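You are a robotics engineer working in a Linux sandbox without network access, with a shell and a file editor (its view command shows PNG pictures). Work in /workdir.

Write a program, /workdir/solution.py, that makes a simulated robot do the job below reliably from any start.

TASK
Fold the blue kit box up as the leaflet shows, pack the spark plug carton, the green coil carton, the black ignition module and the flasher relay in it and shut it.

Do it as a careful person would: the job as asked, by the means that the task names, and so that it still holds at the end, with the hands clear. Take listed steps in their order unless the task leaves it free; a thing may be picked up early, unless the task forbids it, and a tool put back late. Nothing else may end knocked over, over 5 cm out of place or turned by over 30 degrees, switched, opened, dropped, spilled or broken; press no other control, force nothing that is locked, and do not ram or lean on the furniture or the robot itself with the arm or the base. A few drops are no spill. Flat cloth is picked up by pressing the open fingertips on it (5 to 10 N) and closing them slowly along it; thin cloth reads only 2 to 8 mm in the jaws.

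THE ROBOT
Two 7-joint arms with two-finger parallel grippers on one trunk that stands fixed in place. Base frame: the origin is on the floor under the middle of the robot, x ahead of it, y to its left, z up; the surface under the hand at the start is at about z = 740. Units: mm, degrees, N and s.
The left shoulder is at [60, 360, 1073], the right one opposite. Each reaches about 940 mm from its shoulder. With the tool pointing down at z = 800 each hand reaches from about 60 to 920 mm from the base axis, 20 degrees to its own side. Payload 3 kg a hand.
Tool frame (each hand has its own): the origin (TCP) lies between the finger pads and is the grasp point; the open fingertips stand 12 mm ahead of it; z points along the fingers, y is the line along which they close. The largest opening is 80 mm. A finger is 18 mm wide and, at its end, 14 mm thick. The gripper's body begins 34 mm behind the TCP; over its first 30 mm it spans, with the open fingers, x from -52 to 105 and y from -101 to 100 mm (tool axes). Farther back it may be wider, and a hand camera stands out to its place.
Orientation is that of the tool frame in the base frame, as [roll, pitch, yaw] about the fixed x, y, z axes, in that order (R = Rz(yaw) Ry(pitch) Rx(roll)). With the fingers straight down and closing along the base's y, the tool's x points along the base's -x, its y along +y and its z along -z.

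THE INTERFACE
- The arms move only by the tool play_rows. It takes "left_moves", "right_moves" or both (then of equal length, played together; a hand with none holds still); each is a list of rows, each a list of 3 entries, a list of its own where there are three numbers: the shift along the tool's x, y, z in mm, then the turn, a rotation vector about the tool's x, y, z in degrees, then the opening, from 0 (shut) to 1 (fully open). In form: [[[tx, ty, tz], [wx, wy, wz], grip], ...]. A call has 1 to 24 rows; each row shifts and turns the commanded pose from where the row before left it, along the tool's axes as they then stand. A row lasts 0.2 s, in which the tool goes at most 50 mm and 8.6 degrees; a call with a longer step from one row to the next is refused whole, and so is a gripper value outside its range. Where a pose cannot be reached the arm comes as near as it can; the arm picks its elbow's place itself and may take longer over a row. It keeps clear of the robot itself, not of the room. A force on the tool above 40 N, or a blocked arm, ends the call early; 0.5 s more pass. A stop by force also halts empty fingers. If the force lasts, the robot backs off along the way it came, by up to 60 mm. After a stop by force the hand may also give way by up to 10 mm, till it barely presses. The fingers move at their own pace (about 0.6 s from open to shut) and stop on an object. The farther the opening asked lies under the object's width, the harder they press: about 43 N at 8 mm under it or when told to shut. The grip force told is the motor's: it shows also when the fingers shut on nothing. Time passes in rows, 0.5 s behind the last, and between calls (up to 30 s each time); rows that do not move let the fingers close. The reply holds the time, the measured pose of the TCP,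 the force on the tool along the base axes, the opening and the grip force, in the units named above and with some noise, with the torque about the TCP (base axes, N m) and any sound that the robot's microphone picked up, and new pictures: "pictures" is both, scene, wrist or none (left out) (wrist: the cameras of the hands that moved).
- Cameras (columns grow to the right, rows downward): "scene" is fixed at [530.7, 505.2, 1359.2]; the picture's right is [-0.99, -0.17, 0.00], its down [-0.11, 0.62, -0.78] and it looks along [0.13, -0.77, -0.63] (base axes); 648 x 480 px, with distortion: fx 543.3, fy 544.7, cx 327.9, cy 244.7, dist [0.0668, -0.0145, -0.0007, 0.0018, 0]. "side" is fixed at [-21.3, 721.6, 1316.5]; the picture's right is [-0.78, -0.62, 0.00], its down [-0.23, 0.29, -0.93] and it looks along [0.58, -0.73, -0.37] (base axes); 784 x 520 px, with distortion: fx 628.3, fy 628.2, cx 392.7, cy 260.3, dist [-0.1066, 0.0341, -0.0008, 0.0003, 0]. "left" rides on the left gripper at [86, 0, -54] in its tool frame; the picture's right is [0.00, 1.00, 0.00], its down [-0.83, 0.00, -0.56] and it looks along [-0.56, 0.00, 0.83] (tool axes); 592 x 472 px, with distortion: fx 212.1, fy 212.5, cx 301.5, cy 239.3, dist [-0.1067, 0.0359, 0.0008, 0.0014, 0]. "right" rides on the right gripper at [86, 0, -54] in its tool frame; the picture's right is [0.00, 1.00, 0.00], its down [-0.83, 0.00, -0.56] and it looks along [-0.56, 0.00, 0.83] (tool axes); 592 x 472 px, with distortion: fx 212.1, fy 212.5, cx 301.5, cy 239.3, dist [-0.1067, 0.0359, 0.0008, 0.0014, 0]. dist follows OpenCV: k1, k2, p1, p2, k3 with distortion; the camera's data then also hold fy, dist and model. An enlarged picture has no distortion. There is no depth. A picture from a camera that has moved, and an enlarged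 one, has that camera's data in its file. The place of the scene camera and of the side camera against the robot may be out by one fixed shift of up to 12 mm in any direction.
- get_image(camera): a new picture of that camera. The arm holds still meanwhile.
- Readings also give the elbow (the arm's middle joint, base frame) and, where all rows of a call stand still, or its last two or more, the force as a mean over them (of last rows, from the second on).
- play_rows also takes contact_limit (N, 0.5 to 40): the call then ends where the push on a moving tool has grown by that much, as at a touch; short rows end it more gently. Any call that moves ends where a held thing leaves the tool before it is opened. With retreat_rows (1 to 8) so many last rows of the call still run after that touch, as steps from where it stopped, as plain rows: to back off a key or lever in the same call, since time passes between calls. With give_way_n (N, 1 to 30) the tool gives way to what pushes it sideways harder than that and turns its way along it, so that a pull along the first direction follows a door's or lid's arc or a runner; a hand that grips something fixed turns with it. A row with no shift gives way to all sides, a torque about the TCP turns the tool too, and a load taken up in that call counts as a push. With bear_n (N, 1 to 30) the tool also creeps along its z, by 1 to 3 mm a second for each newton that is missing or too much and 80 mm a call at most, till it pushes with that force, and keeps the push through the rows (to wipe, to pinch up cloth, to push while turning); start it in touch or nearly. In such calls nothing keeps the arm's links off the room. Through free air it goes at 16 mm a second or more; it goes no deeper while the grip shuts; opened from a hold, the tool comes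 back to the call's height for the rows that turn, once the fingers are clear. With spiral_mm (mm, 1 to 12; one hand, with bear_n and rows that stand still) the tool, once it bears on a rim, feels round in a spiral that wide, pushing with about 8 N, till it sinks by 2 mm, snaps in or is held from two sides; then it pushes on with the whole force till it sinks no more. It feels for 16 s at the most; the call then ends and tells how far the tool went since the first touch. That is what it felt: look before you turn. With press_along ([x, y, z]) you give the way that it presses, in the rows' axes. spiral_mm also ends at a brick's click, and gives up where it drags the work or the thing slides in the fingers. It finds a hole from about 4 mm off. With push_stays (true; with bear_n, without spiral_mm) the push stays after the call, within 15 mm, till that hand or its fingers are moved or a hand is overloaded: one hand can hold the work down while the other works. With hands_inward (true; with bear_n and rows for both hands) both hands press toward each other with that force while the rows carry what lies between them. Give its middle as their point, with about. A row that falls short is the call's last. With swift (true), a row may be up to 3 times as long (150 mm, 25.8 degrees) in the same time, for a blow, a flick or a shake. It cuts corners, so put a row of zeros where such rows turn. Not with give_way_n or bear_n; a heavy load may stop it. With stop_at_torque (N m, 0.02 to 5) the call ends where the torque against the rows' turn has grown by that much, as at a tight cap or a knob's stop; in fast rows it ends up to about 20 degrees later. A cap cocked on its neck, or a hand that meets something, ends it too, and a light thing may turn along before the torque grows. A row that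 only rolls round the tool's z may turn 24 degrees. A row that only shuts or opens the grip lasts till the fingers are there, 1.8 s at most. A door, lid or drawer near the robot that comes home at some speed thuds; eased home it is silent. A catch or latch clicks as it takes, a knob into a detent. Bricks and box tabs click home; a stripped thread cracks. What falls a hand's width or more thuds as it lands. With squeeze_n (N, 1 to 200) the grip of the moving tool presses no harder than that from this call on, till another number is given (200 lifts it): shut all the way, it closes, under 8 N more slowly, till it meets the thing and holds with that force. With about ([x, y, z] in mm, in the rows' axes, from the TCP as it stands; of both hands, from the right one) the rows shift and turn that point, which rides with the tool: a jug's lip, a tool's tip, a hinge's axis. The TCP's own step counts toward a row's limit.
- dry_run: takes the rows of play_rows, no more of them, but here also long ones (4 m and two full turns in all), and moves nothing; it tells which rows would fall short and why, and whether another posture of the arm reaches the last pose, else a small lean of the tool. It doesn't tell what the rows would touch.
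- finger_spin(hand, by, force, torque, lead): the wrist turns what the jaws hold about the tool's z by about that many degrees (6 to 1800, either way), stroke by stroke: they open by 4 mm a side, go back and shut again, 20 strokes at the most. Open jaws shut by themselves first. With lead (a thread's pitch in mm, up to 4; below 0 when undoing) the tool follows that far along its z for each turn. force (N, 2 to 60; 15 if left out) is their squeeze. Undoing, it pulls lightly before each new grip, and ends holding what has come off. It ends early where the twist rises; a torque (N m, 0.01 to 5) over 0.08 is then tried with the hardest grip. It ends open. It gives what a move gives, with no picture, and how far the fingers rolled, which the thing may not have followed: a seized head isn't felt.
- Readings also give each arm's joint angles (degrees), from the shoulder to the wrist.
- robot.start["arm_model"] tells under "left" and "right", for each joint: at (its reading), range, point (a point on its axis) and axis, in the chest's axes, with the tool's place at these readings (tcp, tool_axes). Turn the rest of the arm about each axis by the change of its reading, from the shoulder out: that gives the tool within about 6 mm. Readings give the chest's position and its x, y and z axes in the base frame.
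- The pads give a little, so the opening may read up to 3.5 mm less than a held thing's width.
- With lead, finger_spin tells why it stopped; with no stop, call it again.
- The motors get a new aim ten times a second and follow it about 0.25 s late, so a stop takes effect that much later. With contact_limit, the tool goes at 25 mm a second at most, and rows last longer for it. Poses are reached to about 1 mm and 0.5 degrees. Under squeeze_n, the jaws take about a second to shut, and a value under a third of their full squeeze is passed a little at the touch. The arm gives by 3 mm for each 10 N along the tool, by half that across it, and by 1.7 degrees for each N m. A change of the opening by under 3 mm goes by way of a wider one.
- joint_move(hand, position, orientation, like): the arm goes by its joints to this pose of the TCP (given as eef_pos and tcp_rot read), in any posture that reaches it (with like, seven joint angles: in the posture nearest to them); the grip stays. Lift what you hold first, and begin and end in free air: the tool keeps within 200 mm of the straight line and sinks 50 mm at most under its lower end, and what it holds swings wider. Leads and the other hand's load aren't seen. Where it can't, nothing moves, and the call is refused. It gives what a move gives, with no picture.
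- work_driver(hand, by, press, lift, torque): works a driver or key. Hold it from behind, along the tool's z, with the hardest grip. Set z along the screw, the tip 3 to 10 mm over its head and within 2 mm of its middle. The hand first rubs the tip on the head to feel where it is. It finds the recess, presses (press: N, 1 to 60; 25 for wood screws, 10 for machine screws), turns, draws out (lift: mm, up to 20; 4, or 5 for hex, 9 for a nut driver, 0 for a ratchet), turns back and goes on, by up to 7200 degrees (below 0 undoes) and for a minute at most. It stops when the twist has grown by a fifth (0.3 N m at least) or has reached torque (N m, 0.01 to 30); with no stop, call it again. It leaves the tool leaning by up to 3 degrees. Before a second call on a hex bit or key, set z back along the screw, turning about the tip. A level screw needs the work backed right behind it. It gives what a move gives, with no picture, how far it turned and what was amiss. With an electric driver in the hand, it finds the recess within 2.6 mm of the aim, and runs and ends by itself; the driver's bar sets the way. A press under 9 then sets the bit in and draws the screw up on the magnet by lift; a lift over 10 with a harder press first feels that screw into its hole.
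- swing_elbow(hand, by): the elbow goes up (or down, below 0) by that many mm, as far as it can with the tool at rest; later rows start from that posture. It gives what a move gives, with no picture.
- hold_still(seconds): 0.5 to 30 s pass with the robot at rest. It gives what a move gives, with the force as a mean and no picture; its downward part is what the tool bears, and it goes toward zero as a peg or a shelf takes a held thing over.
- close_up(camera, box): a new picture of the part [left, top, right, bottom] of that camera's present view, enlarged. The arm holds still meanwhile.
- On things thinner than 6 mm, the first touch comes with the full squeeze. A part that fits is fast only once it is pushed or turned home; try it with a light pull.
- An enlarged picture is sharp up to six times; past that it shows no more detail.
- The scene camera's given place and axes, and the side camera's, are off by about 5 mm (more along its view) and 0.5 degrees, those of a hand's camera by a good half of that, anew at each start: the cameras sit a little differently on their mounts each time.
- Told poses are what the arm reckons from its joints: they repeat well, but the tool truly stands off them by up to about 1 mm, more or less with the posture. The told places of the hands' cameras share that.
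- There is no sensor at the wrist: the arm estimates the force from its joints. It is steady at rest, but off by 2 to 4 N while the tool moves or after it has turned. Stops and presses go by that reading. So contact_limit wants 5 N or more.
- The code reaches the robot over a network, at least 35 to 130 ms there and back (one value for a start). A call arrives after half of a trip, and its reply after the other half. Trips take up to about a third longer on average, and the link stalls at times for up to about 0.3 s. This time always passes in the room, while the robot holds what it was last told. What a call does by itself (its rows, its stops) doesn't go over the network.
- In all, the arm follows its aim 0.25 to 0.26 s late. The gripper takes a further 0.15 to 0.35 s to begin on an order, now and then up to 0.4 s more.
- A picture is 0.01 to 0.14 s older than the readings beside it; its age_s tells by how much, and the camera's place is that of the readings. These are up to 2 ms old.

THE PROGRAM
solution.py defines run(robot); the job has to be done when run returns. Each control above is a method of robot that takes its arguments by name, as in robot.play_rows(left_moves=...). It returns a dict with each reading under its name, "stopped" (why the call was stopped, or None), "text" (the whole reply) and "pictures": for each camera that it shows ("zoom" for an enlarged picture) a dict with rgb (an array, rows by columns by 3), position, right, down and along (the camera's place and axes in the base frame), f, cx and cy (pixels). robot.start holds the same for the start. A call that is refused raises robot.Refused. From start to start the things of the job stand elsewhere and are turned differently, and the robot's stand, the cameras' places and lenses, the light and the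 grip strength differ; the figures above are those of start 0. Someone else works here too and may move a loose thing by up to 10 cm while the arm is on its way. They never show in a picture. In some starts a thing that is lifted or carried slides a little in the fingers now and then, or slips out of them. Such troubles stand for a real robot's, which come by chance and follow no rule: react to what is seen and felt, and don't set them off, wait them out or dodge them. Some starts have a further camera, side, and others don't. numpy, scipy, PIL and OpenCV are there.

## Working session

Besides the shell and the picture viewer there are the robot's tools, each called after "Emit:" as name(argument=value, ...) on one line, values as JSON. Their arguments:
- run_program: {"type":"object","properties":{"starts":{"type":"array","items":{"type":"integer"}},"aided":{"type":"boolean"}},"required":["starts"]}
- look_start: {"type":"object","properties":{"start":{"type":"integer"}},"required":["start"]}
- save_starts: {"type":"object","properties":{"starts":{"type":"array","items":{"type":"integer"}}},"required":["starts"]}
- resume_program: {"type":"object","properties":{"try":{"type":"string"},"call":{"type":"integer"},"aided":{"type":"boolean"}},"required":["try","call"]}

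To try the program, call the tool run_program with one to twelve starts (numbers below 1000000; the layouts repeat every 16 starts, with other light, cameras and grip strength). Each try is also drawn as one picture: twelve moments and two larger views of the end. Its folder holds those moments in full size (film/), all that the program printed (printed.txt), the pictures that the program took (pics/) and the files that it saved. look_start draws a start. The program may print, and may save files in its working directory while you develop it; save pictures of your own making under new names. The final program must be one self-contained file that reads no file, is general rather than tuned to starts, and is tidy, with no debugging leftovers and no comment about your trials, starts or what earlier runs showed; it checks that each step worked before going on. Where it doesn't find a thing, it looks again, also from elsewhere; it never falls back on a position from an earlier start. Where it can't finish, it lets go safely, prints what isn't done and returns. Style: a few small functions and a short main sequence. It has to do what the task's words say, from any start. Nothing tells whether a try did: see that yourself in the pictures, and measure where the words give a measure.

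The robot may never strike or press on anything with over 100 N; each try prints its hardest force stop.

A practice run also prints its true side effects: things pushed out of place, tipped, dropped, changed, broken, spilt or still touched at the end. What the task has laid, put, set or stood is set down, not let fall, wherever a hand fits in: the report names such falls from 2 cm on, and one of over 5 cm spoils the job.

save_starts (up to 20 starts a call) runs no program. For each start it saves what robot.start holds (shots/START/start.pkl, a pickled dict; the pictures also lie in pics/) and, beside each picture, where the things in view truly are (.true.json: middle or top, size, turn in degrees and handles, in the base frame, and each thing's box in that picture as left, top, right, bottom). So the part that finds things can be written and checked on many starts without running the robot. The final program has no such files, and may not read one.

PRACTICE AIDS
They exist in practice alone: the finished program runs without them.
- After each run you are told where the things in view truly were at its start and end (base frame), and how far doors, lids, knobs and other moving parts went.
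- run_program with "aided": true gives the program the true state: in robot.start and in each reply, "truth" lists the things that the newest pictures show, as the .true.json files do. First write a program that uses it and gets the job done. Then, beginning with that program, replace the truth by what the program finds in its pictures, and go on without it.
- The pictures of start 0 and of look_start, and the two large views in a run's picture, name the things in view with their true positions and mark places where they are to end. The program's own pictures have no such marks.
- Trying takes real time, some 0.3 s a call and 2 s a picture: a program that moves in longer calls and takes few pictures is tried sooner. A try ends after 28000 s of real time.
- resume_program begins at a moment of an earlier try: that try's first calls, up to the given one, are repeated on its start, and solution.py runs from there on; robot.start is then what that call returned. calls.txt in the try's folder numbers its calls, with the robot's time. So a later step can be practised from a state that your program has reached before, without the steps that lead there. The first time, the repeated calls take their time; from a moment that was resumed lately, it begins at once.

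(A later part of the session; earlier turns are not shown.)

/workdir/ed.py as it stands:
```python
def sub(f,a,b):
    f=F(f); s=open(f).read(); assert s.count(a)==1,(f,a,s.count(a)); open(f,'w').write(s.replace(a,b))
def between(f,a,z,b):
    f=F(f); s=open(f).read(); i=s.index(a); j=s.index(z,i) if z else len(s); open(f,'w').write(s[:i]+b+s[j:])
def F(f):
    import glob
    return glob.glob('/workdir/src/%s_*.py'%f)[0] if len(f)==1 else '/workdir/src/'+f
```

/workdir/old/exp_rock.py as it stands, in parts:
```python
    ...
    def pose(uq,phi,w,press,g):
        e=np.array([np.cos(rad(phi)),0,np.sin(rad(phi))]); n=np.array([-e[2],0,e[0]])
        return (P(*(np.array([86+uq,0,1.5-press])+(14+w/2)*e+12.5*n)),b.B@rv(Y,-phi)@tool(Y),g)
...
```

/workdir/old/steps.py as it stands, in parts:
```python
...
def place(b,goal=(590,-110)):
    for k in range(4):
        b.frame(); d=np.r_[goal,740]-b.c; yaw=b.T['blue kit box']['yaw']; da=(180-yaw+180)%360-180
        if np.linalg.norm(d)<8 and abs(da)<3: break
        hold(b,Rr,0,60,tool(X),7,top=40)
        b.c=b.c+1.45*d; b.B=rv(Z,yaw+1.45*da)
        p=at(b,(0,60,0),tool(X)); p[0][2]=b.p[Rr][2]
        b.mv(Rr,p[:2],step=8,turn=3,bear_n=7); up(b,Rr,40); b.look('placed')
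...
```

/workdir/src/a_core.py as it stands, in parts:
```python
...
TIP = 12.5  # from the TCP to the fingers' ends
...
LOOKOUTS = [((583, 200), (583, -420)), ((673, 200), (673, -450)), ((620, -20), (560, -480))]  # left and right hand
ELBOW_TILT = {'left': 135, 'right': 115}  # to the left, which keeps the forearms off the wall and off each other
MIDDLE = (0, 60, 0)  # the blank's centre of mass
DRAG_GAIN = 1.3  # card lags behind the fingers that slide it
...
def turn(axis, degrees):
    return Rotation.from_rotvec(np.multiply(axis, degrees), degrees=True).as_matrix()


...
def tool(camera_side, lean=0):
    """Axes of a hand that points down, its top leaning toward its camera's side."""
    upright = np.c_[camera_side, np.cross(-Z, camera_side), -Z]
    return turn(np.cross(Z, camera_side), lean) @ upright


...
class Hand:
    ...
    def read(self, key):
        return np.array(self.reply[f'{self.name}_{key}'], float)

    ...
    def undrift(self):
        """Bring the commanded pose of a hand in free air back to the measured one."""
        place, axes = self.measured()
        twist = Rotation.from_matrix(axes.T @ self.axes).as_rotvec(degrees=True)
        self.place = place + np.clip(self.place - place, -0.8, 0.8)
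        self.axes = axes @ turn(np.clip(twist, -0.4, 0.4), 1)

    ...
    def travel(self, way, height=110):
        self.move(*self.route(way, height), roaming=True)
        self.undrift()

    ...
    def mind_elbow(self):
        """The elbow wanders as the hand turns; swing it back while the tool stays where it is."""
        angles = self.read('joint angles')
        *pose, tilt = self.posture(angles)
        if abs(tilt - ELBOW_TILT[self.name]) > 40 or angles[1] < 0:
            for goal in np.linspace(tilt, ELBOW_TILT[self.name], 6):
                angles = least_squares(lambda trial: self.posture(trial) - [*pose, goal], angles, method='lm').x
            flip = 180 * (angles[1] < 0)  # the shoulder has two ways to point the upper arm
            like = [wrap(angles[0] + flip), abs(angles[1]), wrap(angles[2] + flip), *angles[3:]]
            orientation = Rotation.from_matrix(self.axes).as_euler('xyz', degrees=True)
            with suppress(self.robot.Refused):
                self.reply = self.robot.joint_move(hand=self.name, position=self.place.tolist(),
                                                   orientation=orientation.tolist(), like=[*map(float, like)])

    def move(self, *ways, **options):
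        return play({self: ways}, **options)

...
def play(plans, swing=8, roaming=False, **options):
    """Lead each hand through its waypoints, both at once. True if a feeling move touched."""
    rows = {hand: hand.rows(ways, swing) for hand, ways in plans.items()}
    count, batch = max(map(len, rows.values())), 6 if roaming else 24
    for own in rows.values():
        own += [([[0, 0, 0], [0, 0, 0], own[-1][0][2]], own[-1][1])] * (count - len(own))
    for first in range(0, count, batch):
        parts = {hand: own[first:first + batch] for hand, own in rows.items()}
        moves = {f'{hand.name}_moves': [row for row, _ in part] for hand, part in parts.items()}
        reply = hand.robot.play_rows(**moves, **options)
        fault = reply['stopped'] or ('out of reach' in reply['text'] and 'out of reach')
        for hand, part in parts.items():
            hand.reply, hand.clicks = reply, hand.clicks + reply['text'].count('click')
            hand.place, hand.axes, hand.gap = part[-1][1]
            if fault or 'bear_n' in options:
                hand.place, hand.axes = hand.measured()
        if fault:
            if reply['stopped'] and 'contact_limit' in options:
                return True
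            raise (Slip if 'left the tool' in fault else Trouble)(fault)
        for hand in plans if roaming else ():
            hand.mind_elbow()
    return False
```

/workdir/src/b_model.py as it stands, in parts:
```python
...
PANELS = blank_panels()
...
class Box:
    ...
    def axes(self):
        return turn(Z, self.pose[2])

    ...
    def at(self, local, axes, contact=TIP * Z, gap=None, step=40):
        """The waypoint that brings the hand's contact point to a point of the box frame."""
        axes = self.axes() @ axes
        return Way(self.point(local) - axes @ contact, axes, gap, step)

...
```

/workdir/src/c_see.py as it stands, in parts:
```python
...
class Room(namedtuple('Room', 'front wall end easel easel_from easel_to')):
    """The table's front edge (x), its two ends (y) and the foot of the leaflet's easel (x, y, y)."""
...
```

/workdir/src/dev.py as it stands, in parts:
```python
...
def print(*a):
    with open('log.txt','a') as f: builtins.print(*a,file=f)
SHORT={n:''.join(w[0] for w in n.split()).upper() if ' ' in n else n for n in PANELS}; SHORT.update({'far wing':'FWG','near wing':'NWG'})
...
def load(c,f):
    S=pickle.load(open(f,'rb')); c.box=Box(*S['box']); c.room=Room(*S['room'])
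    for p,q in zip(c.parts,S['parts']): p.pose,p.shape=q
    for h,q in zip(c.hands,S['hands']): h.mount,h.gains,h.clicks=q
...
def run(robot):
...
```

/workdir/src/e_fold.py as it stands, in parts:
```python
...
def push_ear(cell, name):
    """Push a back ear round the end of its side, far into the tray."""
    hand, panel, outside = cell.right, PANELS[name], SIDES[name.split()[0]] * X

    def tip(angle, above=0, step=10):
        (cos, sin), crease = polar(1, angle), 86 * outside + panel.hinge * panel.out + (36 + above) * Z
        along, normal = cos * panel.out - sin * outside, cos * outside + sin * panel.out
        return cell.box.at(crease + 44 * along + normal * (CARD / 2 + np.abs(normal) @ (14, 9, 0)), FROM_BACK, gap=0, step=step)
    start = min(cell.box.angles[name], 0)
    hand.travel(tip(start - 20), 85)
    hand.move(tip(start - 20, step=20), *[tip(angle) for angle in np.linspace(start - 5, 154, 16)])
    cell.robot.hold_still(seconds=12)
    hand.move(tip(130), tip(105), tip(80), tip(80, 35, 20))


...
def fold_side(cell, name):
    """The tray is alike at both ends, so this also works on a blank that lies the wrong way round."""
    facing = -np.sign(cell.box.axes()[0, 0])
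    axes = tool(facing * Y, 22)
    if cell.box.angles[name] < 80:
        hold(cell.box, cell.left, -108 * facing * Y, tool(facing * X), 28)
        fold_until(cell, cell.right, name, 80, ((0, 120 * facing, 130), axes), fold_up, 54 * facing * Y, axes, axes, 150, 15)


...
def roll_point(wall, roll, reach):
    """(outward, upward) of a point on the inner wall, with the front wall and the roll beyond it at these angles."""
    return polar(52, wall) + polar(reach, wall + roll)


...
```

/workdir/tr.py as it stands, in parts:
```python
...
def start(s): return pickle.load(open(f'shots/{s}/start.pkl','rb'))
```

```bash
cd /workdir && ./lg 250 parts
```

```text
/workdir/runs/064_start9
STEP 2 fold_sides #0 t=115 real 0
#0 ute(Way(np.array([*place, TABLE + 260]), tool(-X, 8), JAW), 110)
    ~~~~^^^^^^^^^^^^^^^^^^^^^^^^^^^^^^^^^^^^^^^^^^^^^^^^^^^^^^^^^^^^^^^^^^^^^^^^^^^^^^^
          for hand, place in zip(cell.hands, lookouts)}, roaming=True)
          ^^^^^^^^^^^^^^^^^^^^^^^^^^^^^^^^^^^^^^^^^^^^^^^^^^^^^^^^^^^^
  File "solution.py", line 171, in play
    reply = hand.robot.play_rows(**moves, **options)
            ^^^^
UnboundLocalError: cannot access local variable 'hand' where it is not associated with a value
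```

```bash
cd /workdir && python3 - <<'E'
from ed import *
sub('a',"reply = hand.robot.play_rows(","reply = next(iter(plans)).robot.play_rows(")
E
cat > fake.py <<'E'
# smoke test of all motion code with a fake robot and fake sight
import glob,pickle,types
exec(compile(''.join(open(f).read() for f in sorted(glob.glob('/workdir/src/[a-f]_*.py'))),'all','exec'))
class R:
    class Refused(Exception): pass
    def __init__(s): s.start=pickle.load(open('/workdir/shots/9/start.pkl','rb')); s.r=dict(s.start); s.n=0
    def play_rows(s,**k):
        s.r=dict(s.r,stopped=None,text='click click'); s.n+=1
        for h in ('left','right'):
            p=np.array(s.r[h+'_eef_pos']); A=Rotation.from_euler('xyz',s.r[h+'_tcp_rot'],degrees=True).as_matrix()
            for t,w,g in k.get(h+'_moves',[]):
                assert np.linalg.norm(t)<=50 and np.linalg.norm(w)<=8.6 and 0<=g<=1,(t,w,g)
                p=p+A@t; A=A@turn(w,1); near=[q.shape[1] for q in CELL.parts if q.pose is not None and np.linalg.norm(q.pose[:2]-p[:2])<5]; s.r[h+'_width']=max([g*80]+near+[s.r[h+'_width']]*getattr(CELL,h).laden)
            s.r[h+'_eef_pos']=p; s.r[h+'_tcp_rot']=Rotation.from_matrix(A).as_euler('xyz',degrees=True)
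        return s.r
    def __getattr__(s,k): return lambda **kw: dict(s.r,text='')
View=lambda h:None
find_room=lambda v:Room(499,-636,267,863,-514,-44)
def track(b,v,*c):
    if not hasattr(b,'seen'): b.seen=1; b.pose=np.array([667,-218,-6.])
def find_parts(c,v,w):
    for p,q in zip(c.parts,((727,-511,68),(673,182,52),(547,131,0),(570,-546,-5))):
        if p.pose is None: p.pose=np.array(q,float)
    return set(w)
fit_mount=lambda *a:None; astray=lambda *a:False
_C=Cell
def Cell(r):
    global CELL; CELL=_C(r); return CELL
r=R(); run(r); print(r.n,CELL.box.pose,[np.round(p.pose) for p in CELL.parts])
E
time python3 fake.py && ./mk 2 99 058_start9
```

```text
371 [ 590. -110.  180.] [array([ 582., -154.,   -0.]), array([587., -92., -90.]), array([536., -91.,  60.]), array([ 642., -105.,   90.])]
real	0m11.806s
user	0m11.884s
sys	0m0.096s
```

Emit:
resume_program(try="058_start9", call=77, aided=true)

```text
start 9: the program ran to its end; ended at 411 s after 146 calls; force stops 1, the hardest at 46 N; side effects: kit box is still touched; kit box inner is still touched; kit box lid is still touched; picture: runs/065_start9/film.png
truly, at the start (base frame, mm): blue kit box middle [667.0, -218.0, 741.0], turned -6.0 degrees; spark plug carton middle [727.0, -511.0, 752.0], turned -112.0 degrees; blue kit box inside top [667.0, -217.0, 742.0], turned -6.0 degrees; green coil carton middle [570.0, -546.0, 762.0], turned -95.0 degrees; black ignition module middle [673.0, 182.0, 751.0], turned -128.0 degrees; flasher relay middle [547.0, 131.0, 760.0], turned -85.0 degrees; blue kit box lid flap middle [695.0, 71.0, 741.0], turned to 0.0 degrees (shut 90.0, open 0.0); blue kit box left lid wing middle [584.0, -8.0, 741.0], turned to 0.0 degrees (shut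 90.0, open 0.0); blue kit box lid middle [686.0, -22.0, 741.0], turned to 0.0 degrees (shut 90.0, open 0.0); blue kit box left front ear middle [546.0, -308.0, 741.0], turned to -0.0 degrees (shut 90.0, open 0.0); blue kit box left back ear middle [566.0, -108.0, 741.0], turned to 0.0 degrees (shut 90.0, open 0.0); blue kit box inner wall middle [652.0, -375.0, 741.0], turned to -0.0 degrees (shut 90.0, open 0.0); blue kit box wall top middle [654.0, -347.0, 741.0], turned to -0.0 degrees (shut 90.0, open 0.0); blue kit box right lid wing middle [789.0, -28.0, 741.0], turned to 0.0 degrees (shut 90.0, open 0.0); blue kit box back wall middle [677.0, -118.0, 741.0], turned to -0.0 degrees (shut 90.0, open 0.0); blue kit box left side middle [555.0, -207.0, 741.0], turned to -0.0 degrees (shut 90.0, open 0.0)
truly, at the end (base frame, mm): blue kit box middle [596.0, -109.0, 741.0], turned -180.0 degrees; spark plug carton middle [726.0, -551.0, 752.0], turned 90.0 degrees; blue kit box inside top [596.0, -110.0, 742.0], turned -180.0 degrees; green coil carton middle [570.0, -546.0, 762.0], turned -95.0 degrees; black ignition module middle [673.0, 182.0, 751.0], turned -128.0 degrees; flasher relay middle [543.0, 190.0, 760.0], turned -56.0 degrees; blue kit box wall top middle [596.0, -37.0, 794.0], turned to 57.4 degrees (shut 90.0, open 0.0); blue kit box inner wall middle [596.0, -65.0, 794.0], turned to 35.9 degrees (shut 90.0, open 0.0); blue kit box right back ear middle [508.0, -209.0, 767.0], turned to -0.3 degrees (shut 90.0, open 0.0); blue kit box front wall middle [596.0, -35.0, 767.0], turned to 91.0 degrees (shut 90.0, open 0.0); blue kit box back wall middle [596.0, -209.0, 741.0], turned to 0.0 degrees (shut 90.0, open 0.0); blue kit box left front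 ear middle [655.0, -41.0, 769.0], turned to 99.6 degrees (shut 90.0, open 0.0); blue kit box right front ear middle [537.0, -42.0, 769.0], turned to 100.1 degrees (shut 90.0, open 0.0); blue kit box lid middle [596.0, -306.0, 741.0], turned to -0.0 degrees (shut 90.0, open 0.0); blue kit box right lid wing middle [494.0, -310.0, 741.0], turned to 0.4 degrees (shut 90.0, open 0.0); blue kit box left side middle [684.0, -109.0, 767.0], turned to 85.9 degrees (shut 90.0, open 0.0)
truly, parts that move: blue kit box lid flap turns from 90 (shut) to 0 (open) degrees: 0 at the start, 0 to 0.1 on the way, 0.1 at the end; blue kit box left lid wing turns from 90 (shut) to 0 (open) degrees: 0 at the start, 0 to 0.3 on the way, 0.3 at the end; blue kit box lid turns from 90 (shut) to 0 (open) degrees: 0 at the start, 0 to 3.2 on the way, -0 at the end; blue kit box left front ear turns from 90 (shut) to 0 (open) degrees: -0 at the start, -11.5 to 153.6 on the way, 99.6 at the end; blue kit box left back ear turns from 90 (shut) to 0 (open) degrees: 0 at the start, -11.4 to 0.2 on the way, -0.3 at the end; blue kit box inner wall turns from 90 (shut) to 0 (open) degrees: -0 at the start, -0.1 to 35.9 on the way, 35.9 at the end; blue kit box wall top turns from 90 (shut) to 0 (open) degrees: -0 at the start, -0.4 to 57.4 on the way, 57.4 at the end; blue kit box right lid wing turns from 90 (shut) to 0 (open) degrees: 0 at the start, 0 to 0.4 on the way, 0.4 at the end
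```

```bash
cd /workdir && ./lg 250 parts
```

```text
/workdir/runs/065_start9
STEP 2 fold_sides #0 t=115 real 0
  #4 t=122 box lr [ 597.5 -227.9  353.9] err [-0.5  2.1 -0.1] 
  #13 t=135 box r [ 598.7 -229.7  353.6] err [-1.3  1.3 -0.4] 
    #20 t=154 None [] r [ 528.9 -272.9  778.6] F[ 0.6  8.1 11.1] w0.0
  #25 t=174 box r [ 600.7 -230.4  354.3] err [-1.3  1.6 -0.7] FS=88/85
  #30 t=182 box lr [ 598.7 -229.5  354.3] err [-2.3  1.5 -0.7] FS=88/85
  #46 t=214 box lr [ 591.8 -104.7  179.7] err [-0.2  2.3 -0.3] FS=87
    drift #48 l [ 0.9 -1.1 16.7]
  #56 t=228 box r [ 591.6 -107.   179.3] err [-0.4 -0.  -0.7] FS=87/85
  #68 t=266 box r [ 592.2 -107.9  179.8] err [-1.8 -0.9 -0.2] NS=88/86 FS=85/85
STEP 3 fold_front_ears #68 t=266 real 138
  #74 t=273 box lr [ 593.9 -105.5  180.3] err [-0.1  1.5  0.3] NS=87 FS=87
  #86 t=291 box l [ 594.2 -106.5  180.1] err [0.2 0.5 0.1] NS=89 FS=86
  #98 t=320 box l [ 593.9 -106.   179.8] err [-0.1  1.  -1.2] NS=90 NFE=87/88 FS=85
  #101 t=323 box l [ 594.2 -105.7  180. ] err [ 0.2  1.3 -1. ] NS=89 NFE=86/88 FS=86
  #115 t=354 box l [ 595.1 -103.3  180.1] err [1.1 3.7 0.1] NS=89 NFE=86/88 FS=87 FFE=88/87
STEP 4 fold_front #115 t=354 real 224
  #121 t=361 box lr [ 594.2 -105.6  180.3] err [0.2 1.4 0.3] NS=94 NFE=86 FS=86 FFE=89
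  #133 t=378 box l [ 595.  -104.9  180. ] err [1.  2.1 0. ] NS=89/86 NFE=86/88 FS=87 FFE=88/87
    #145 t=411 stopped in row 24 (left hand): the force on the to ['stopped in row 24 (left hand): the force on the tool passed its limit at 46 N (the readings are from after the stop); the commanded pose is now the me'] l [608.4 -42.1 806.5] F[-1.2 
#145 ^^^^^^^^^^^^^^^^^^^^^^^^^^^^^^^^^^^^^^^^^^^^^^^^^^^^^^^^^^^^^^^^
              finger(-41, 26, 4))
              ^^^^^^^^^^^^^^^^^^^
  File "solution.py", line 148, in move
    return play({self: ways}, **options)
  File "solution.py", line 181, in play
    raise (Slip if 'left the tool' in fault else Trouble)(fault)
<run_path>.Trouble: stopped in row 24 (left hand): the force on the tool passed its limit at 46 N (the readings are from after the stop); the commanded pose is now the measured one
```

```bash
cd /workdir && tail -14 runs/065*/arms.txt | cut -c1-60; tail -14 runs/065*/calls.txt; grep -l "fold\|front" runs/03[01]*/solution.py; grep -h -A45 "^first" runs/031*/log.txt runs/030*/log.txt| cut -c1-200 | head -60
```

```text
131 91 hand/plate door 243 p [593  28 882] [ 308  390 1284] 
132 90 hand/plate door 243 p [593  29 881] [ 308  390 1284] 
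134 104 knob/plate door 243 p [607  93 815] [ 313  335 1277]
135 104 knob/plate door 243 j [606  93 815] [ 328  370 1259]
136 117 knob/plate door 243 p [606  83 752] [ 351  353 1220]
137 75 knob/plate door 243 p [606  51 823] [ 334  348 1249] 
138 67 knob/plate door 243 p [606  40 833] [ 333  344 1252] 
139 101 knob/plate door 243 p [606  90 834] [ 321  369 1269]
140 106 hand/plate door 243 p [606 100 830] [ 314  361 1277]
141 117 hand/plate door 243 p [606 113 826] [ 305  350 1288]
142 118 hand/plate door 243 j [607 114 825] [ 317  383 1274]
143 126 hand/plate door 243 p [606 116 825] [ 314  380 1277]
144 66 hand/plate door 242 p [606  24 839] [ 328  337 1257] 
145 15 plate/plate door 242 p [608 -42 806] [ 346  293 1217]
210 378.1 s get_image
211 380.7 s play_rows
212 381.9 s joint_move
213 385.3 s play_rows
214 390.7 s play_rows
215 392.2 s play_rows
216 393.8 s play_rows
217 395.6 s play_rows
218 397.4 s play_rows
219 398.5 s joint_move
220 399.3 s play_rows
221 405.5 s play_rows
222 410.9 s play_rows
223 411.0 s get_image
runs/030_start8/solution.py
runs/031_start8/solution.py
```

```bash
cd /workdir && cat > xlib.py <<'E'
def tp(c,cams=('right',)):
    for k in cams: SPY.get_image(camera=k)
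    t=SPY.T['blue kit box']; return np.r_[t['centre'][:2],t['yaw']%360]
def rep(c,h,tag,cams=('left','right')):
    p=tp(c,cams); print(tag,'#%d'%SPY.n,'d',(h.read('eef_pos')-h.place)@c.box.axes(),'F',h.read('ft_force')@c.box.axes(),'w',h.read('width'),p,' '.join('%s=%.0f'%(SHORT[n],SPY.fresh[n]['now']) for n in PANELS if n in SPY.fresh and abs(SPY.fresh[n]['now'])>3))
E
sed -i 's#src/dev.py \$1#src/dev.py xlib.py $1#' mx
cat > x1.py <<'E'
def exp(c):
    load(c,'/workdir/runs/065_start9/state4.pkl'); hand=c.left; box=c.box; box.pose=np.array([595,-104.9,180.]); hand.gap=30
    def finger(outward, upward, step=6, gap=30):
        return box.at((-12, -74.5 - outward, upward), tool(X), (0, -gap / 2 - 14, TIP), gap, step)
    for wall, roll in ((70, 30), (80, 30), (90, 30), (90, 50), (90, 70), (90, 90)):
        hand.move(finger(*roll_point(wall, roll, 40) + (0, (roll - 30) / 15))); rep(c,hand,(wall,roll))
    for z in (50,45,40,35,26):
        hand.move(finger(-41,z,4)); rep(c,hand,z)
E
./mx x1.py; grep -h -A14 "^90" runs/03[01]*/printed.txt | cut -c1-200 | head -30
```

```text
(no output)
```

Emit:
resume_program(try="065_start9", call=221, aided=true)

```text
start 9: the program ran to its end; ended at 420 s after 33 calls; force stops 0; side effects: kit box is still touched; kit box inner is still touched; kit box lid is still touched; picture: runs/066_start9/film.png
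truly, at the start (base frame, mm): blue kit box middle [667.0, -218.0, 741.0], turned -6.0 degrees; spark plug carton middle [727.0, -511.0, 752.0], turned -112.0 degrees; blue kit box inside top [667.0, -217.0, 742.0], turned -6.0 degrees; green coil carton middle [570.0, -546.0, 762.0], turned -95.0 degrees; black ignition module middle [673.0, 182.0, 751.0], turned -128.0 degrees; flasher relay middle [547.0, 131.0, 760.0], turned -85.0 degrees; blue kit box lid flap middle [695.0, 71.0, 741.0], turned to 0.0 degrees (shut 90.0, open 0.0); blue kit box left lid wing middle [584.0, -8.0, 741.0], turned to 0.0 degrees (shut 90.0, open 0.0); blue kit box lid middle [686.0, -22.0, 741.0], turned to 0.0 degrees (shut 90.0, open 0.0); blue kit box left front ear middle [546.0, -308.0, 741.0], turned to -0.0 degrees (shut 90.0, open 0.0); blue kit box left back ear middle [566.0, -108.0, 741.0], turned to 0.0 degrees (shut 90.0, open 0.0); blue kit box inner wall middle [652.0, -375.0, 741.0], turned to -0.0 degrees (shut 90.0, open 0.0); blue kit box wall top middle [654.0, -347.0, 741.0], turned to -0.0 degrees (shut 90.0, open 0.0); blue kit box right lid wing middle [789.0, -28.0, 741.0], turned to 0.0 degrees (shut 90.0, open 0.0); blue kit box back wall middle [677.0, -118.0, 741.0], turned to -0.0 degrees (shut 90.0, open 0.0); blue kit box left side middle [555.0, -207.0, 741.0], turned to -0.0 degrees (shut 90.0, open 0.0)
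truly, at the end (base frame, mm): blue kit box middle [595.0, -107.0, 741.0], turned -180.0 degrees; spark plug carton middle [726.0, -551.0, 752.0], turned 90.0 degrees; blue kit box inside top [595.0, -109.0, 742.0], turned -180.0 degrees; green coil carton middle [570.0, -546.0, 762.0], turned -95.0 degrees; black ignition module middle [673.0, 182.0, 751.0], turned -128.0 degrees; flasher relay middle [543.0, 190.0, 760.0], turned -56.0 degrees; blue kit box inner wall middle [595.0, -51.0, 774.0], turned to 73.1 degrees (shut 90.0, open 0.0); blue kit box front wall middle [595.0, -32.0, 767.0], turned to 88.3 degrees (shut 90.0, open 0.0); blue kit box wall top middle [595.0, -34.0, 794.0], turned to 72.2 degrees (shut 90.0, open 0.0); blue kit box right back ear middle [509.0, -208.0, 767.0], turned to -0.3 degrees (shut 90.0, open 0.0); blue kit box left front ear middle [653.0, -35.0, 768.0], turned to 89.5 degrees (shut 90.0, open 0.0); blue kit box back wall middle [596.0, -208.0, 741.0], turned to 0.0 degrees (shut 90.0, open 0.0); blue kit box right front ear middle [537.0, -35.0, 768.0], turned to 89.5 degrees (shut 90.0, open 0.0); blue kit box left side middle [682.0, -107.0, 767.0], turned to 88.0 degrees (shut 90.0, open 0.0); blue kit box lid middle [596.0, -305.0, 741.0], turned to 0.0 degrees (shut 90.0, open 0.0); blue kit box right lid wing middle [493.0, -309.0, 741.0], turned to 0.4 degrees (shut 90.0, open 0.0)
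truly, parts that move: blue kit box lid flap turns from 90 (shut) to 0 (open) degrees: 0 at the start, 0 to 0.1 on the way, 0.1 at the end; blue kit box left lid wing turns from 90 (shut) to 0 (open) degrees: 0 at the start, 0 to 0.3 on the way, 0.3 at the end; blue kit box lid turns from 90 (shut) to 0 (open) degrees: 0 at the start, 0 to 3.2 on the way, 0 at the end; blue kit box left front ear turns from 90 (shut) to 0 (open) degrees: -0 at the start, -11.5 to 153.6 on the way, 89.5 at the end; blue kit box left back ear turns from 90 (shut) to 0 (open) degrees: 0 at the start, -11.4 to 0.2 on the way, -0.3 at the end; blue kit box inner wall turns from 90 (shut) to 0 (open) degrees: -0 at the start, -0.1 to 73.1 on the way, 73.1 at the end; blue kit box wall top turns from 90 (shut) to 0 (open) degrees: -0 at the start, -0.4 to 72.2 on the way, 72.2 at the end; blue kit box right lid wing turns from 90 (shut) to 0 (open) degrees: 0 at the start, 0 to 0.4 on the way, 0.4 at the end
```

```bash
cd /workdir && ./lg 250 parts
```

```text
/workdir/runs/066_start9
(70, 30) #3 d [-0.1 -0.8 -0.6] F [-1.3 -3.1 -0.1] w 29.8 [ 595. -107.  180.] FW=73 WT=16 IW=7 NS=86 NFE=88 FFE=88
(80, 30) #6 d [-0.7 -0.2 -0.2] F [-3.1 -1.6 -1.5] w 29.8 [ 595. -107.  180.] FW=84 WT=14 IW=6 NS=86 NFE=89 FFE=89
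(90, 30) #9 d [-0.7 -0.4 -0.2] F [ 0.7 -2.2 -0.8] w 29.8 [ 595. -107.  180.] FW=91 WT=20 IW=9 NS=86 NFE=92 FFE=92
(90, 50) #12 d [-0.5 -0.9 -0. ] F [-0.2 -4.   0.7] w 29.6 [ 595. -107.  180.] FW=91 WT=34 IW=13 NS=86 NFE=106 FFE=105
(90, 70) #15 d [-0.6 -0.8 -0.3] F [-1.3 -3.5  1.4] w 29.8 [ 595. -107.  180.] FW=92 WT=54 IW=12 NFE=106 FS=85 FFE=105
    CLOSE #16 14 plate/plate door 242
(90, 90) #18 d [-0.7 -0.7  1.5] F [-1.3 -1.5  5.6] w 29.8 [ 595. -107.  180.] FW=91 WT=64 IW=20 NFE=102 FS=86 FFE=102
    #19 t=415 None [] l [607.7 -41.  807.1] F[ 0.5  7.1 11.3] w29.4
    CLOSE #19 14 plate/plate door 242
50 #21 d [-0.7 -1.4  4.6] F [-0.5 -7.1 11.3] w 29.4 [ 595. -107.  180.] FW=91 WT=60 IW=31 NFE=102 FS=86 FFE=102
    #22 t=416 None [] l [608.  -41.1 805.3] F[-3.   9.2 18.1] w29.2
    CLOSE #22 14 plate/plate door 242
45 #24 d [-1.  -1.3  7.8] F [ 3.  -9.2 18.1] w 29.2 [ 595. -107.  180.] FW=91 WT=55 IW=42 NFE=101 FS=86 FFE=101
    CLOSE #25 9 plate/plate door 242
40 #27 d [-0.4  0.6 -0.5] F [-0.6 -1.6  0.7] w 30.0 [ 595. -107.  180.] FW=89 WT=66 IW=61 NFE=91 FS=87 FFE=91
    CLOSE #28 11 plate/plate door 242
35 #30 d [-0.5 -0.5  0.4] F [0.1 0.3 1.3] w 30.0 [ 595. -107.  180.] FW=88 WT=70 IW=65 NFE=89 FS=88 FFE=89
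    CLOSE #31 13 plate/plate door 242
26 #33 d [-0.2 -0.4  0.2] F [ 0.4 -1.   1.4] w 30.0 [ 595. -107.  180.] FW=88 WT=72 IW=73 NFE=90 FS=88 FFE=90
```

```bash
cd /workdir
python3 - <<'E'
from ed import *
between('a',"ELBOW_TILT =","MIDDLE =","")
sub('a',"""        if abs(tilt - ELBOW_TILT[self.name]) > 40 or angles[1] < 0:
            for goal in np.linspace(tilt, ELBOW_TILT[self.name], 6):""","""        wanted = 150 if self.name == 'left' else np.interp(self.place[1], (-550, -280), (180, 75))
        if abs(tilt - wanted) > 35 or angles[1] < 0:
            for goal in np.linspace(tilt, wanted, 6):""")
sub('a',"The elbow wanders as the hand turns; swing it back while the tool stays where it is.","The elbow wanders as the hand turns; swing it to the left, off the wall and off the other forearm.")
sub('a',"""roaming=True)
        self.undrift()
""","""roaming=True)
""")
sub('a',"""            hand.mind_elbow()
""","""            hand.mind_elbow()
            hand.undrift()
""")
sub('e',"axes, axes, 150, 15)","axes, axes, 159, 15)")
sub('e',"""    start = min(cell.box.angles[name], 0)
    hand.travel(tip(start - 20), 85)
    hand.move(tip(start - 20, step=20), *[tip(angle) for angle in np.linspace(start - 5, 154, 16)])""","""    hand.travel(tip(-32), 85)
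    hand.move(tip(-32, step=20), *[tip(angle) for angle in np.linspace(-20, 154, 17)])""")
sub('e',"finger(-41, 26, 4))","finger(-41, 40, 1.5), finger(-41, 26, 4))")
E
./mk 2 99 058_start9
```

```text
(no output)
```

Emit:
resume_program(try="058_start9", call=77, aided=true)

```text
start 9: the program ran to its end; ended at 460 s after 170 calls; force stops 0; side effects: kit box is still touched; kit box lid is still touched; picture: runs/067_start9/film.png
truly, at the start (base frame, mm): blue kit box middle [667.0, -218.0, 741.0], turned -6.0 degrees; spark plug carton middle [727.0, -511.0, 752.0], turned -112.0 degrees; blue kit box inside top [667.0, -217.0, 742.0], turned -6.0 degrees; green coil carton middle [570.0, -546.0, 762.0], turned -95.0 degrees; black ignition module middle [673.0, 182.0, 751.0], turned -128.0 degrees; flasher relay middle [547.0, 131.0, 760.0], turned -85.0 degrees; blue kit box lid flap middle [695.0, 71.0, 741.0], turned to 0.0 degrees (shut 90.0, open 0.0); blue kit box left lid wing middle [584.0, -8.0, 741.0], turned to 0.0 degrees (shut 90.0, open 0.0); blue kit box lid middle [686.0, -22.0, 741.0], turned to 0.0 degrees (shut 90.0, open 0.0); blue kit box left front ear middle [546.0, -308.0, 741.0], turned to -0.0 degrees (shut 90.0, open 0.0); blue kit box left back ear middle [566.0, -108.0, 741.0], turned to 0.0 degrees (shut 90.0, open 0.0); blue kit box inner wall middle [652.0, -375.0, 741.0], turned to -0.0 degrees (shut 90.0, open 0.0); blue kit box wall top middle [654.0, -347.0, 741.0], turned to -0.0 degrees (shut 90.0, open 0.0); blue kit box right lid wing middle [789.0, -28.0, 741.0], turned to 0.0 degrees (shut 90.0, open 0.0); blue kit box back wall middle [677.0, -118.0, 741.0], turned to -0.0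 degrees (shut 90.0, open 0.0); blue kit box left side middle [555.0, -207.0, 741.0], turned to -0.0 degrees (shut 90.0, open 0.0)
truly, at the end (base frame, mm): blue kit box middle [596.0, -108.0, 741.0], turned -180.0 degrees; spark plug carton middle [726.0, -551.0, 752.0], turned 90.0 degrees; blue kit box inside top [596.0, -109.0, 742.0], turned -180.0 degrees; green coil carton middle [570.0, -546.0, 762.0], turned -95.0 degrees; black ignition module middle [673.0, 182.0, 751.0], turned -128.0 degrees; flasher relay middle [543.0, 190.0, 760.0], turned -56.0 degrees; blue kit box wall top middle [596.0, -36.0, 793.0], turned to 88.0 degrees (shut 90.0, open 0.0); blue kit box right back ear middle [503.0, -207.0, 767.0], turned to -16.1 degrees (shut 90.0, open 0.0); blue kit box back wall middle [596.0, -209.0, 741.0], turned to 0.0 degrees (shut 90.0, open 0.0); blue kit box inner wall middle [596.0, -38.0, 768.0], turned to 91.2 degrees (shut 90.0, open 0.0); blue kit box front wall middle [596.0, -33.0, 767.0], turned to 89.5 degrees (shut 90.0, open 0.0); blue kit box left front ear middle [652.0, -36.0, 767.0], turned to 89.6 degrees (shut 90.0, open 0.0); blue kit box right front ear middle [539.0, -36.0, 766.0], turned to 89.7 degrees (shut 90.0, open 0.0); blue kit box lid middle [597.0, -306.0, 741.0], turned to 0.0 degrees (shut 90.0, open 0.0); blue kit box right lid wing middle [494.0, -310.0, 741.0], turned to 0.4 degrees (shut 90.0, open 0.0); blue kit box right side middle [510.0, -108.0, 767.0], turned to 91.0 degrees (shut 90.0, open 0.0)
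truly, parts that move: blue kit box lid flap turns from 90 (shut) to 0 (open) degrees: 0 at the start, 0 to 0.1 on the way, 0.1 at the end; blue kit box left lid wing turns from 90 (shut) to 0 (open) degrees: 0 at the start, 0 to 0.3 on the way, 0.3 at the end; blue kit box lid turns from 90 (shut) to 0 (open) degrees: 0 at the start, 0 to 4.1 on the way, 0 at the end; blue kit box left front ear turns from 90 (shut) to 0 (open) degrees: -0 at the start, -35.7 to 153 on the way, 89.6 at the end; blue kit box left back ear turns from 90 (shut) to 0 (open) degrees: 0 at the start, -35.6 to 0.2 on the way, -16.7 at the end; blue kit box inner wall turns from 90 (shut) to 0 (open) degrees: -0 at the start, -0 to 105.8 on the way, 91.2 at the end; blue kit box wall top turns from 90 (shut) to 0 (open) degrees: -0 at the start, -0.5 to 102.9 on the way, 88 at the end; blue kit box right lid wing turns from 90 (shut) to 0 (open) degrees: 0 at the start, 0 to 0.4 on the way, 0.4 at the end
```

```bash
cd /workdir && ./lg 250 parts
```

```text
/workdir/runs/067_start9
STEP 2 fold_sides #0 t=115 real 0
  #4 t=122 box lr [ 597.5 -227.8  353.9] err [-0.5  2.2 -0.1] 
  #13 t=136 box r [ 598.2 -229.6  353.6] err [-0.8  1.4 -0.4] 
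    #19 t=153 None [] r [ 531.1 -273.1  774.9] F[-1.7  8.7 15.3] w0.0
  #24 t=174 box r [ 600.6 -230.3  354.2] err [-1.4  1.7 -0.8] FS=92/90 FBE=0/-17
    drift #25 l [ 0.1 -2.3 17.3]
    drift #26 l [-0.9 -0.4 18.5]
  #29 t=179 box lr [ 599.  -229.1  354.3] err [-1.   1.9 -0.7] FS=92/90 FFE=0/-17
  #45 t=212 box lr [ 589.8 -106.8  179.6] err [-0.2  1.2 -0.4] FS=91 FFE=0/-17 FBE=0/-17
  #55 t=227 box r [ 589.3 -109.2  179.2] err [-0.7 -0.2 -0.8] FS=91/90 FFE=0/-17 FBE=0/-17
    #61 t=243 None [] r [ 526.9 -158.8  774.7] F[-5.5  9.2 12.9] w0.0
  #66 t=263 box r [ 593.3 -109.3  179.7] err [ 0.3  0.7 -0.3] NS=120/90 NFE=36/-16 NBE=0/-16 FS=92/90 FFE=0/-17 FBE=0/-17
STEP 3 fold_front_ears #66 t=263 real 136
    drift #67 l [-0.8 -0.9 15.8]
    drift #68 l [-2.3 -0.2 14.9]
    drift #69 l [-2.3 -0.2 14.9]
  #71 t=268 box lr [ 592.8 -108.2  180.2] err [0.8 1.8 0.2] NS=121 NFE=36/-16 NBE=0/-16 FS=91 FFE=0/-17
  #82 t=285 box l [ 593.7 -106.2  180.1] err [0.7 3.8 0.1] NS=121 NFE=2/-16 NBE=0/-16 FS=91 FBE=0/-17
  #94 t=315 box l [ 593.6 -104.9  180.6] err [ 0.6  4.1 -0.4] NS=126 NFE=0/88 NBE=0/-16 FS=91 FBE=0/-17
  #107 t=344 box l [ 594.1 -104.6  180.5] err [ 1.1  4.4 -0.5] NS=131 NFE=115/96 NBE=0/-16 FS=92 FBE=0/-17
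  #110 t=347 box l [ 594.2 -104.6  180.6] err [ 1.2  4.4 -0.4] NS=134 NFE=115/96 NBE=0/-16 FS=92 FBE=0/-17
  #124 t=378 box l [ 597.6 -104.9  180.2] err [2.6 3.1 0.2] NS=133 NFE=115/96 NBE=0/-16 FS=91 FFE=91/88 FBE=0/-17
STEP 4 fold_front #124 t=378 real 296
    drift #126 r [-0.5  0.   8.5]
    drift #128 r [0.1 0.6 7.2]
    drift #129 r [0.1 0.4 7.6]
  #131 t=388 box lr [ 594.3 -106.9  180.1] err [0.3 1.1 0.1] NS=127 NFE=115 NBE=0/-16 FS=90 FFE=88 FBE=0/-17
  #142 t=404 box l [ 595.4 -106.8  179.7] err [ 0.4  1.2 -0.3] NS=130/76 NFE=115/95 NBE=0/-16 FS=90 FFE=87/88
    #145 t=411 None [] l [609.1  81.9 752.5] F[-2.9 12.1  4.6] w0.0
    CLOSE #155 13 hand/hand door 216
    CLOSE #156 12 hand/hand door 216
    CLOSE #157 14 hand/hand door 216
    CLOSE #163 11 hand/hand door 216
    CLOSE #164 12 hand/hand door 216
    CLOSE #165 12 hand/hand door 216
    #168 t=458 None ['heard: click, click'] l [607.5 -45.2 805.3] F[-2.2  4.8 10.7] w0.0
    #169 t=460 None ['left hand out of reach, approached as far as the arm can: row 6 (row 6: the arm would meet the other arm; short by 3.0 mm and 7.0 degrees)'] l [604.6 -43.  835.3] F[-1.4  0.7 -0.5] w0.0
#169 ^^^^^^^^^^^^^^^^^^^^^^^^^^^^^^^^^^^^^^^^
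  File "solution.py", line 547, in look
    hand.travel(way, 90)
    ~~~~~~~~~~~^^^^^^^^^
  File "solution.py", line 119, in travel
    self.move(*self.route(way, height), roaming=True)
    ~~~~~~~~~^^^^^^^^^^^^^^^^^^^^^^^^^^^^^^^^^^^^^^^^
  File "solution.py", line 147, in move
    return play({self: ways}, **options)
  File "solution.py", line 180, in play
    raise (Slip if 'left the tool' in fault else Trouble)(fault)
<run_path>.Trouble: out of reach
```

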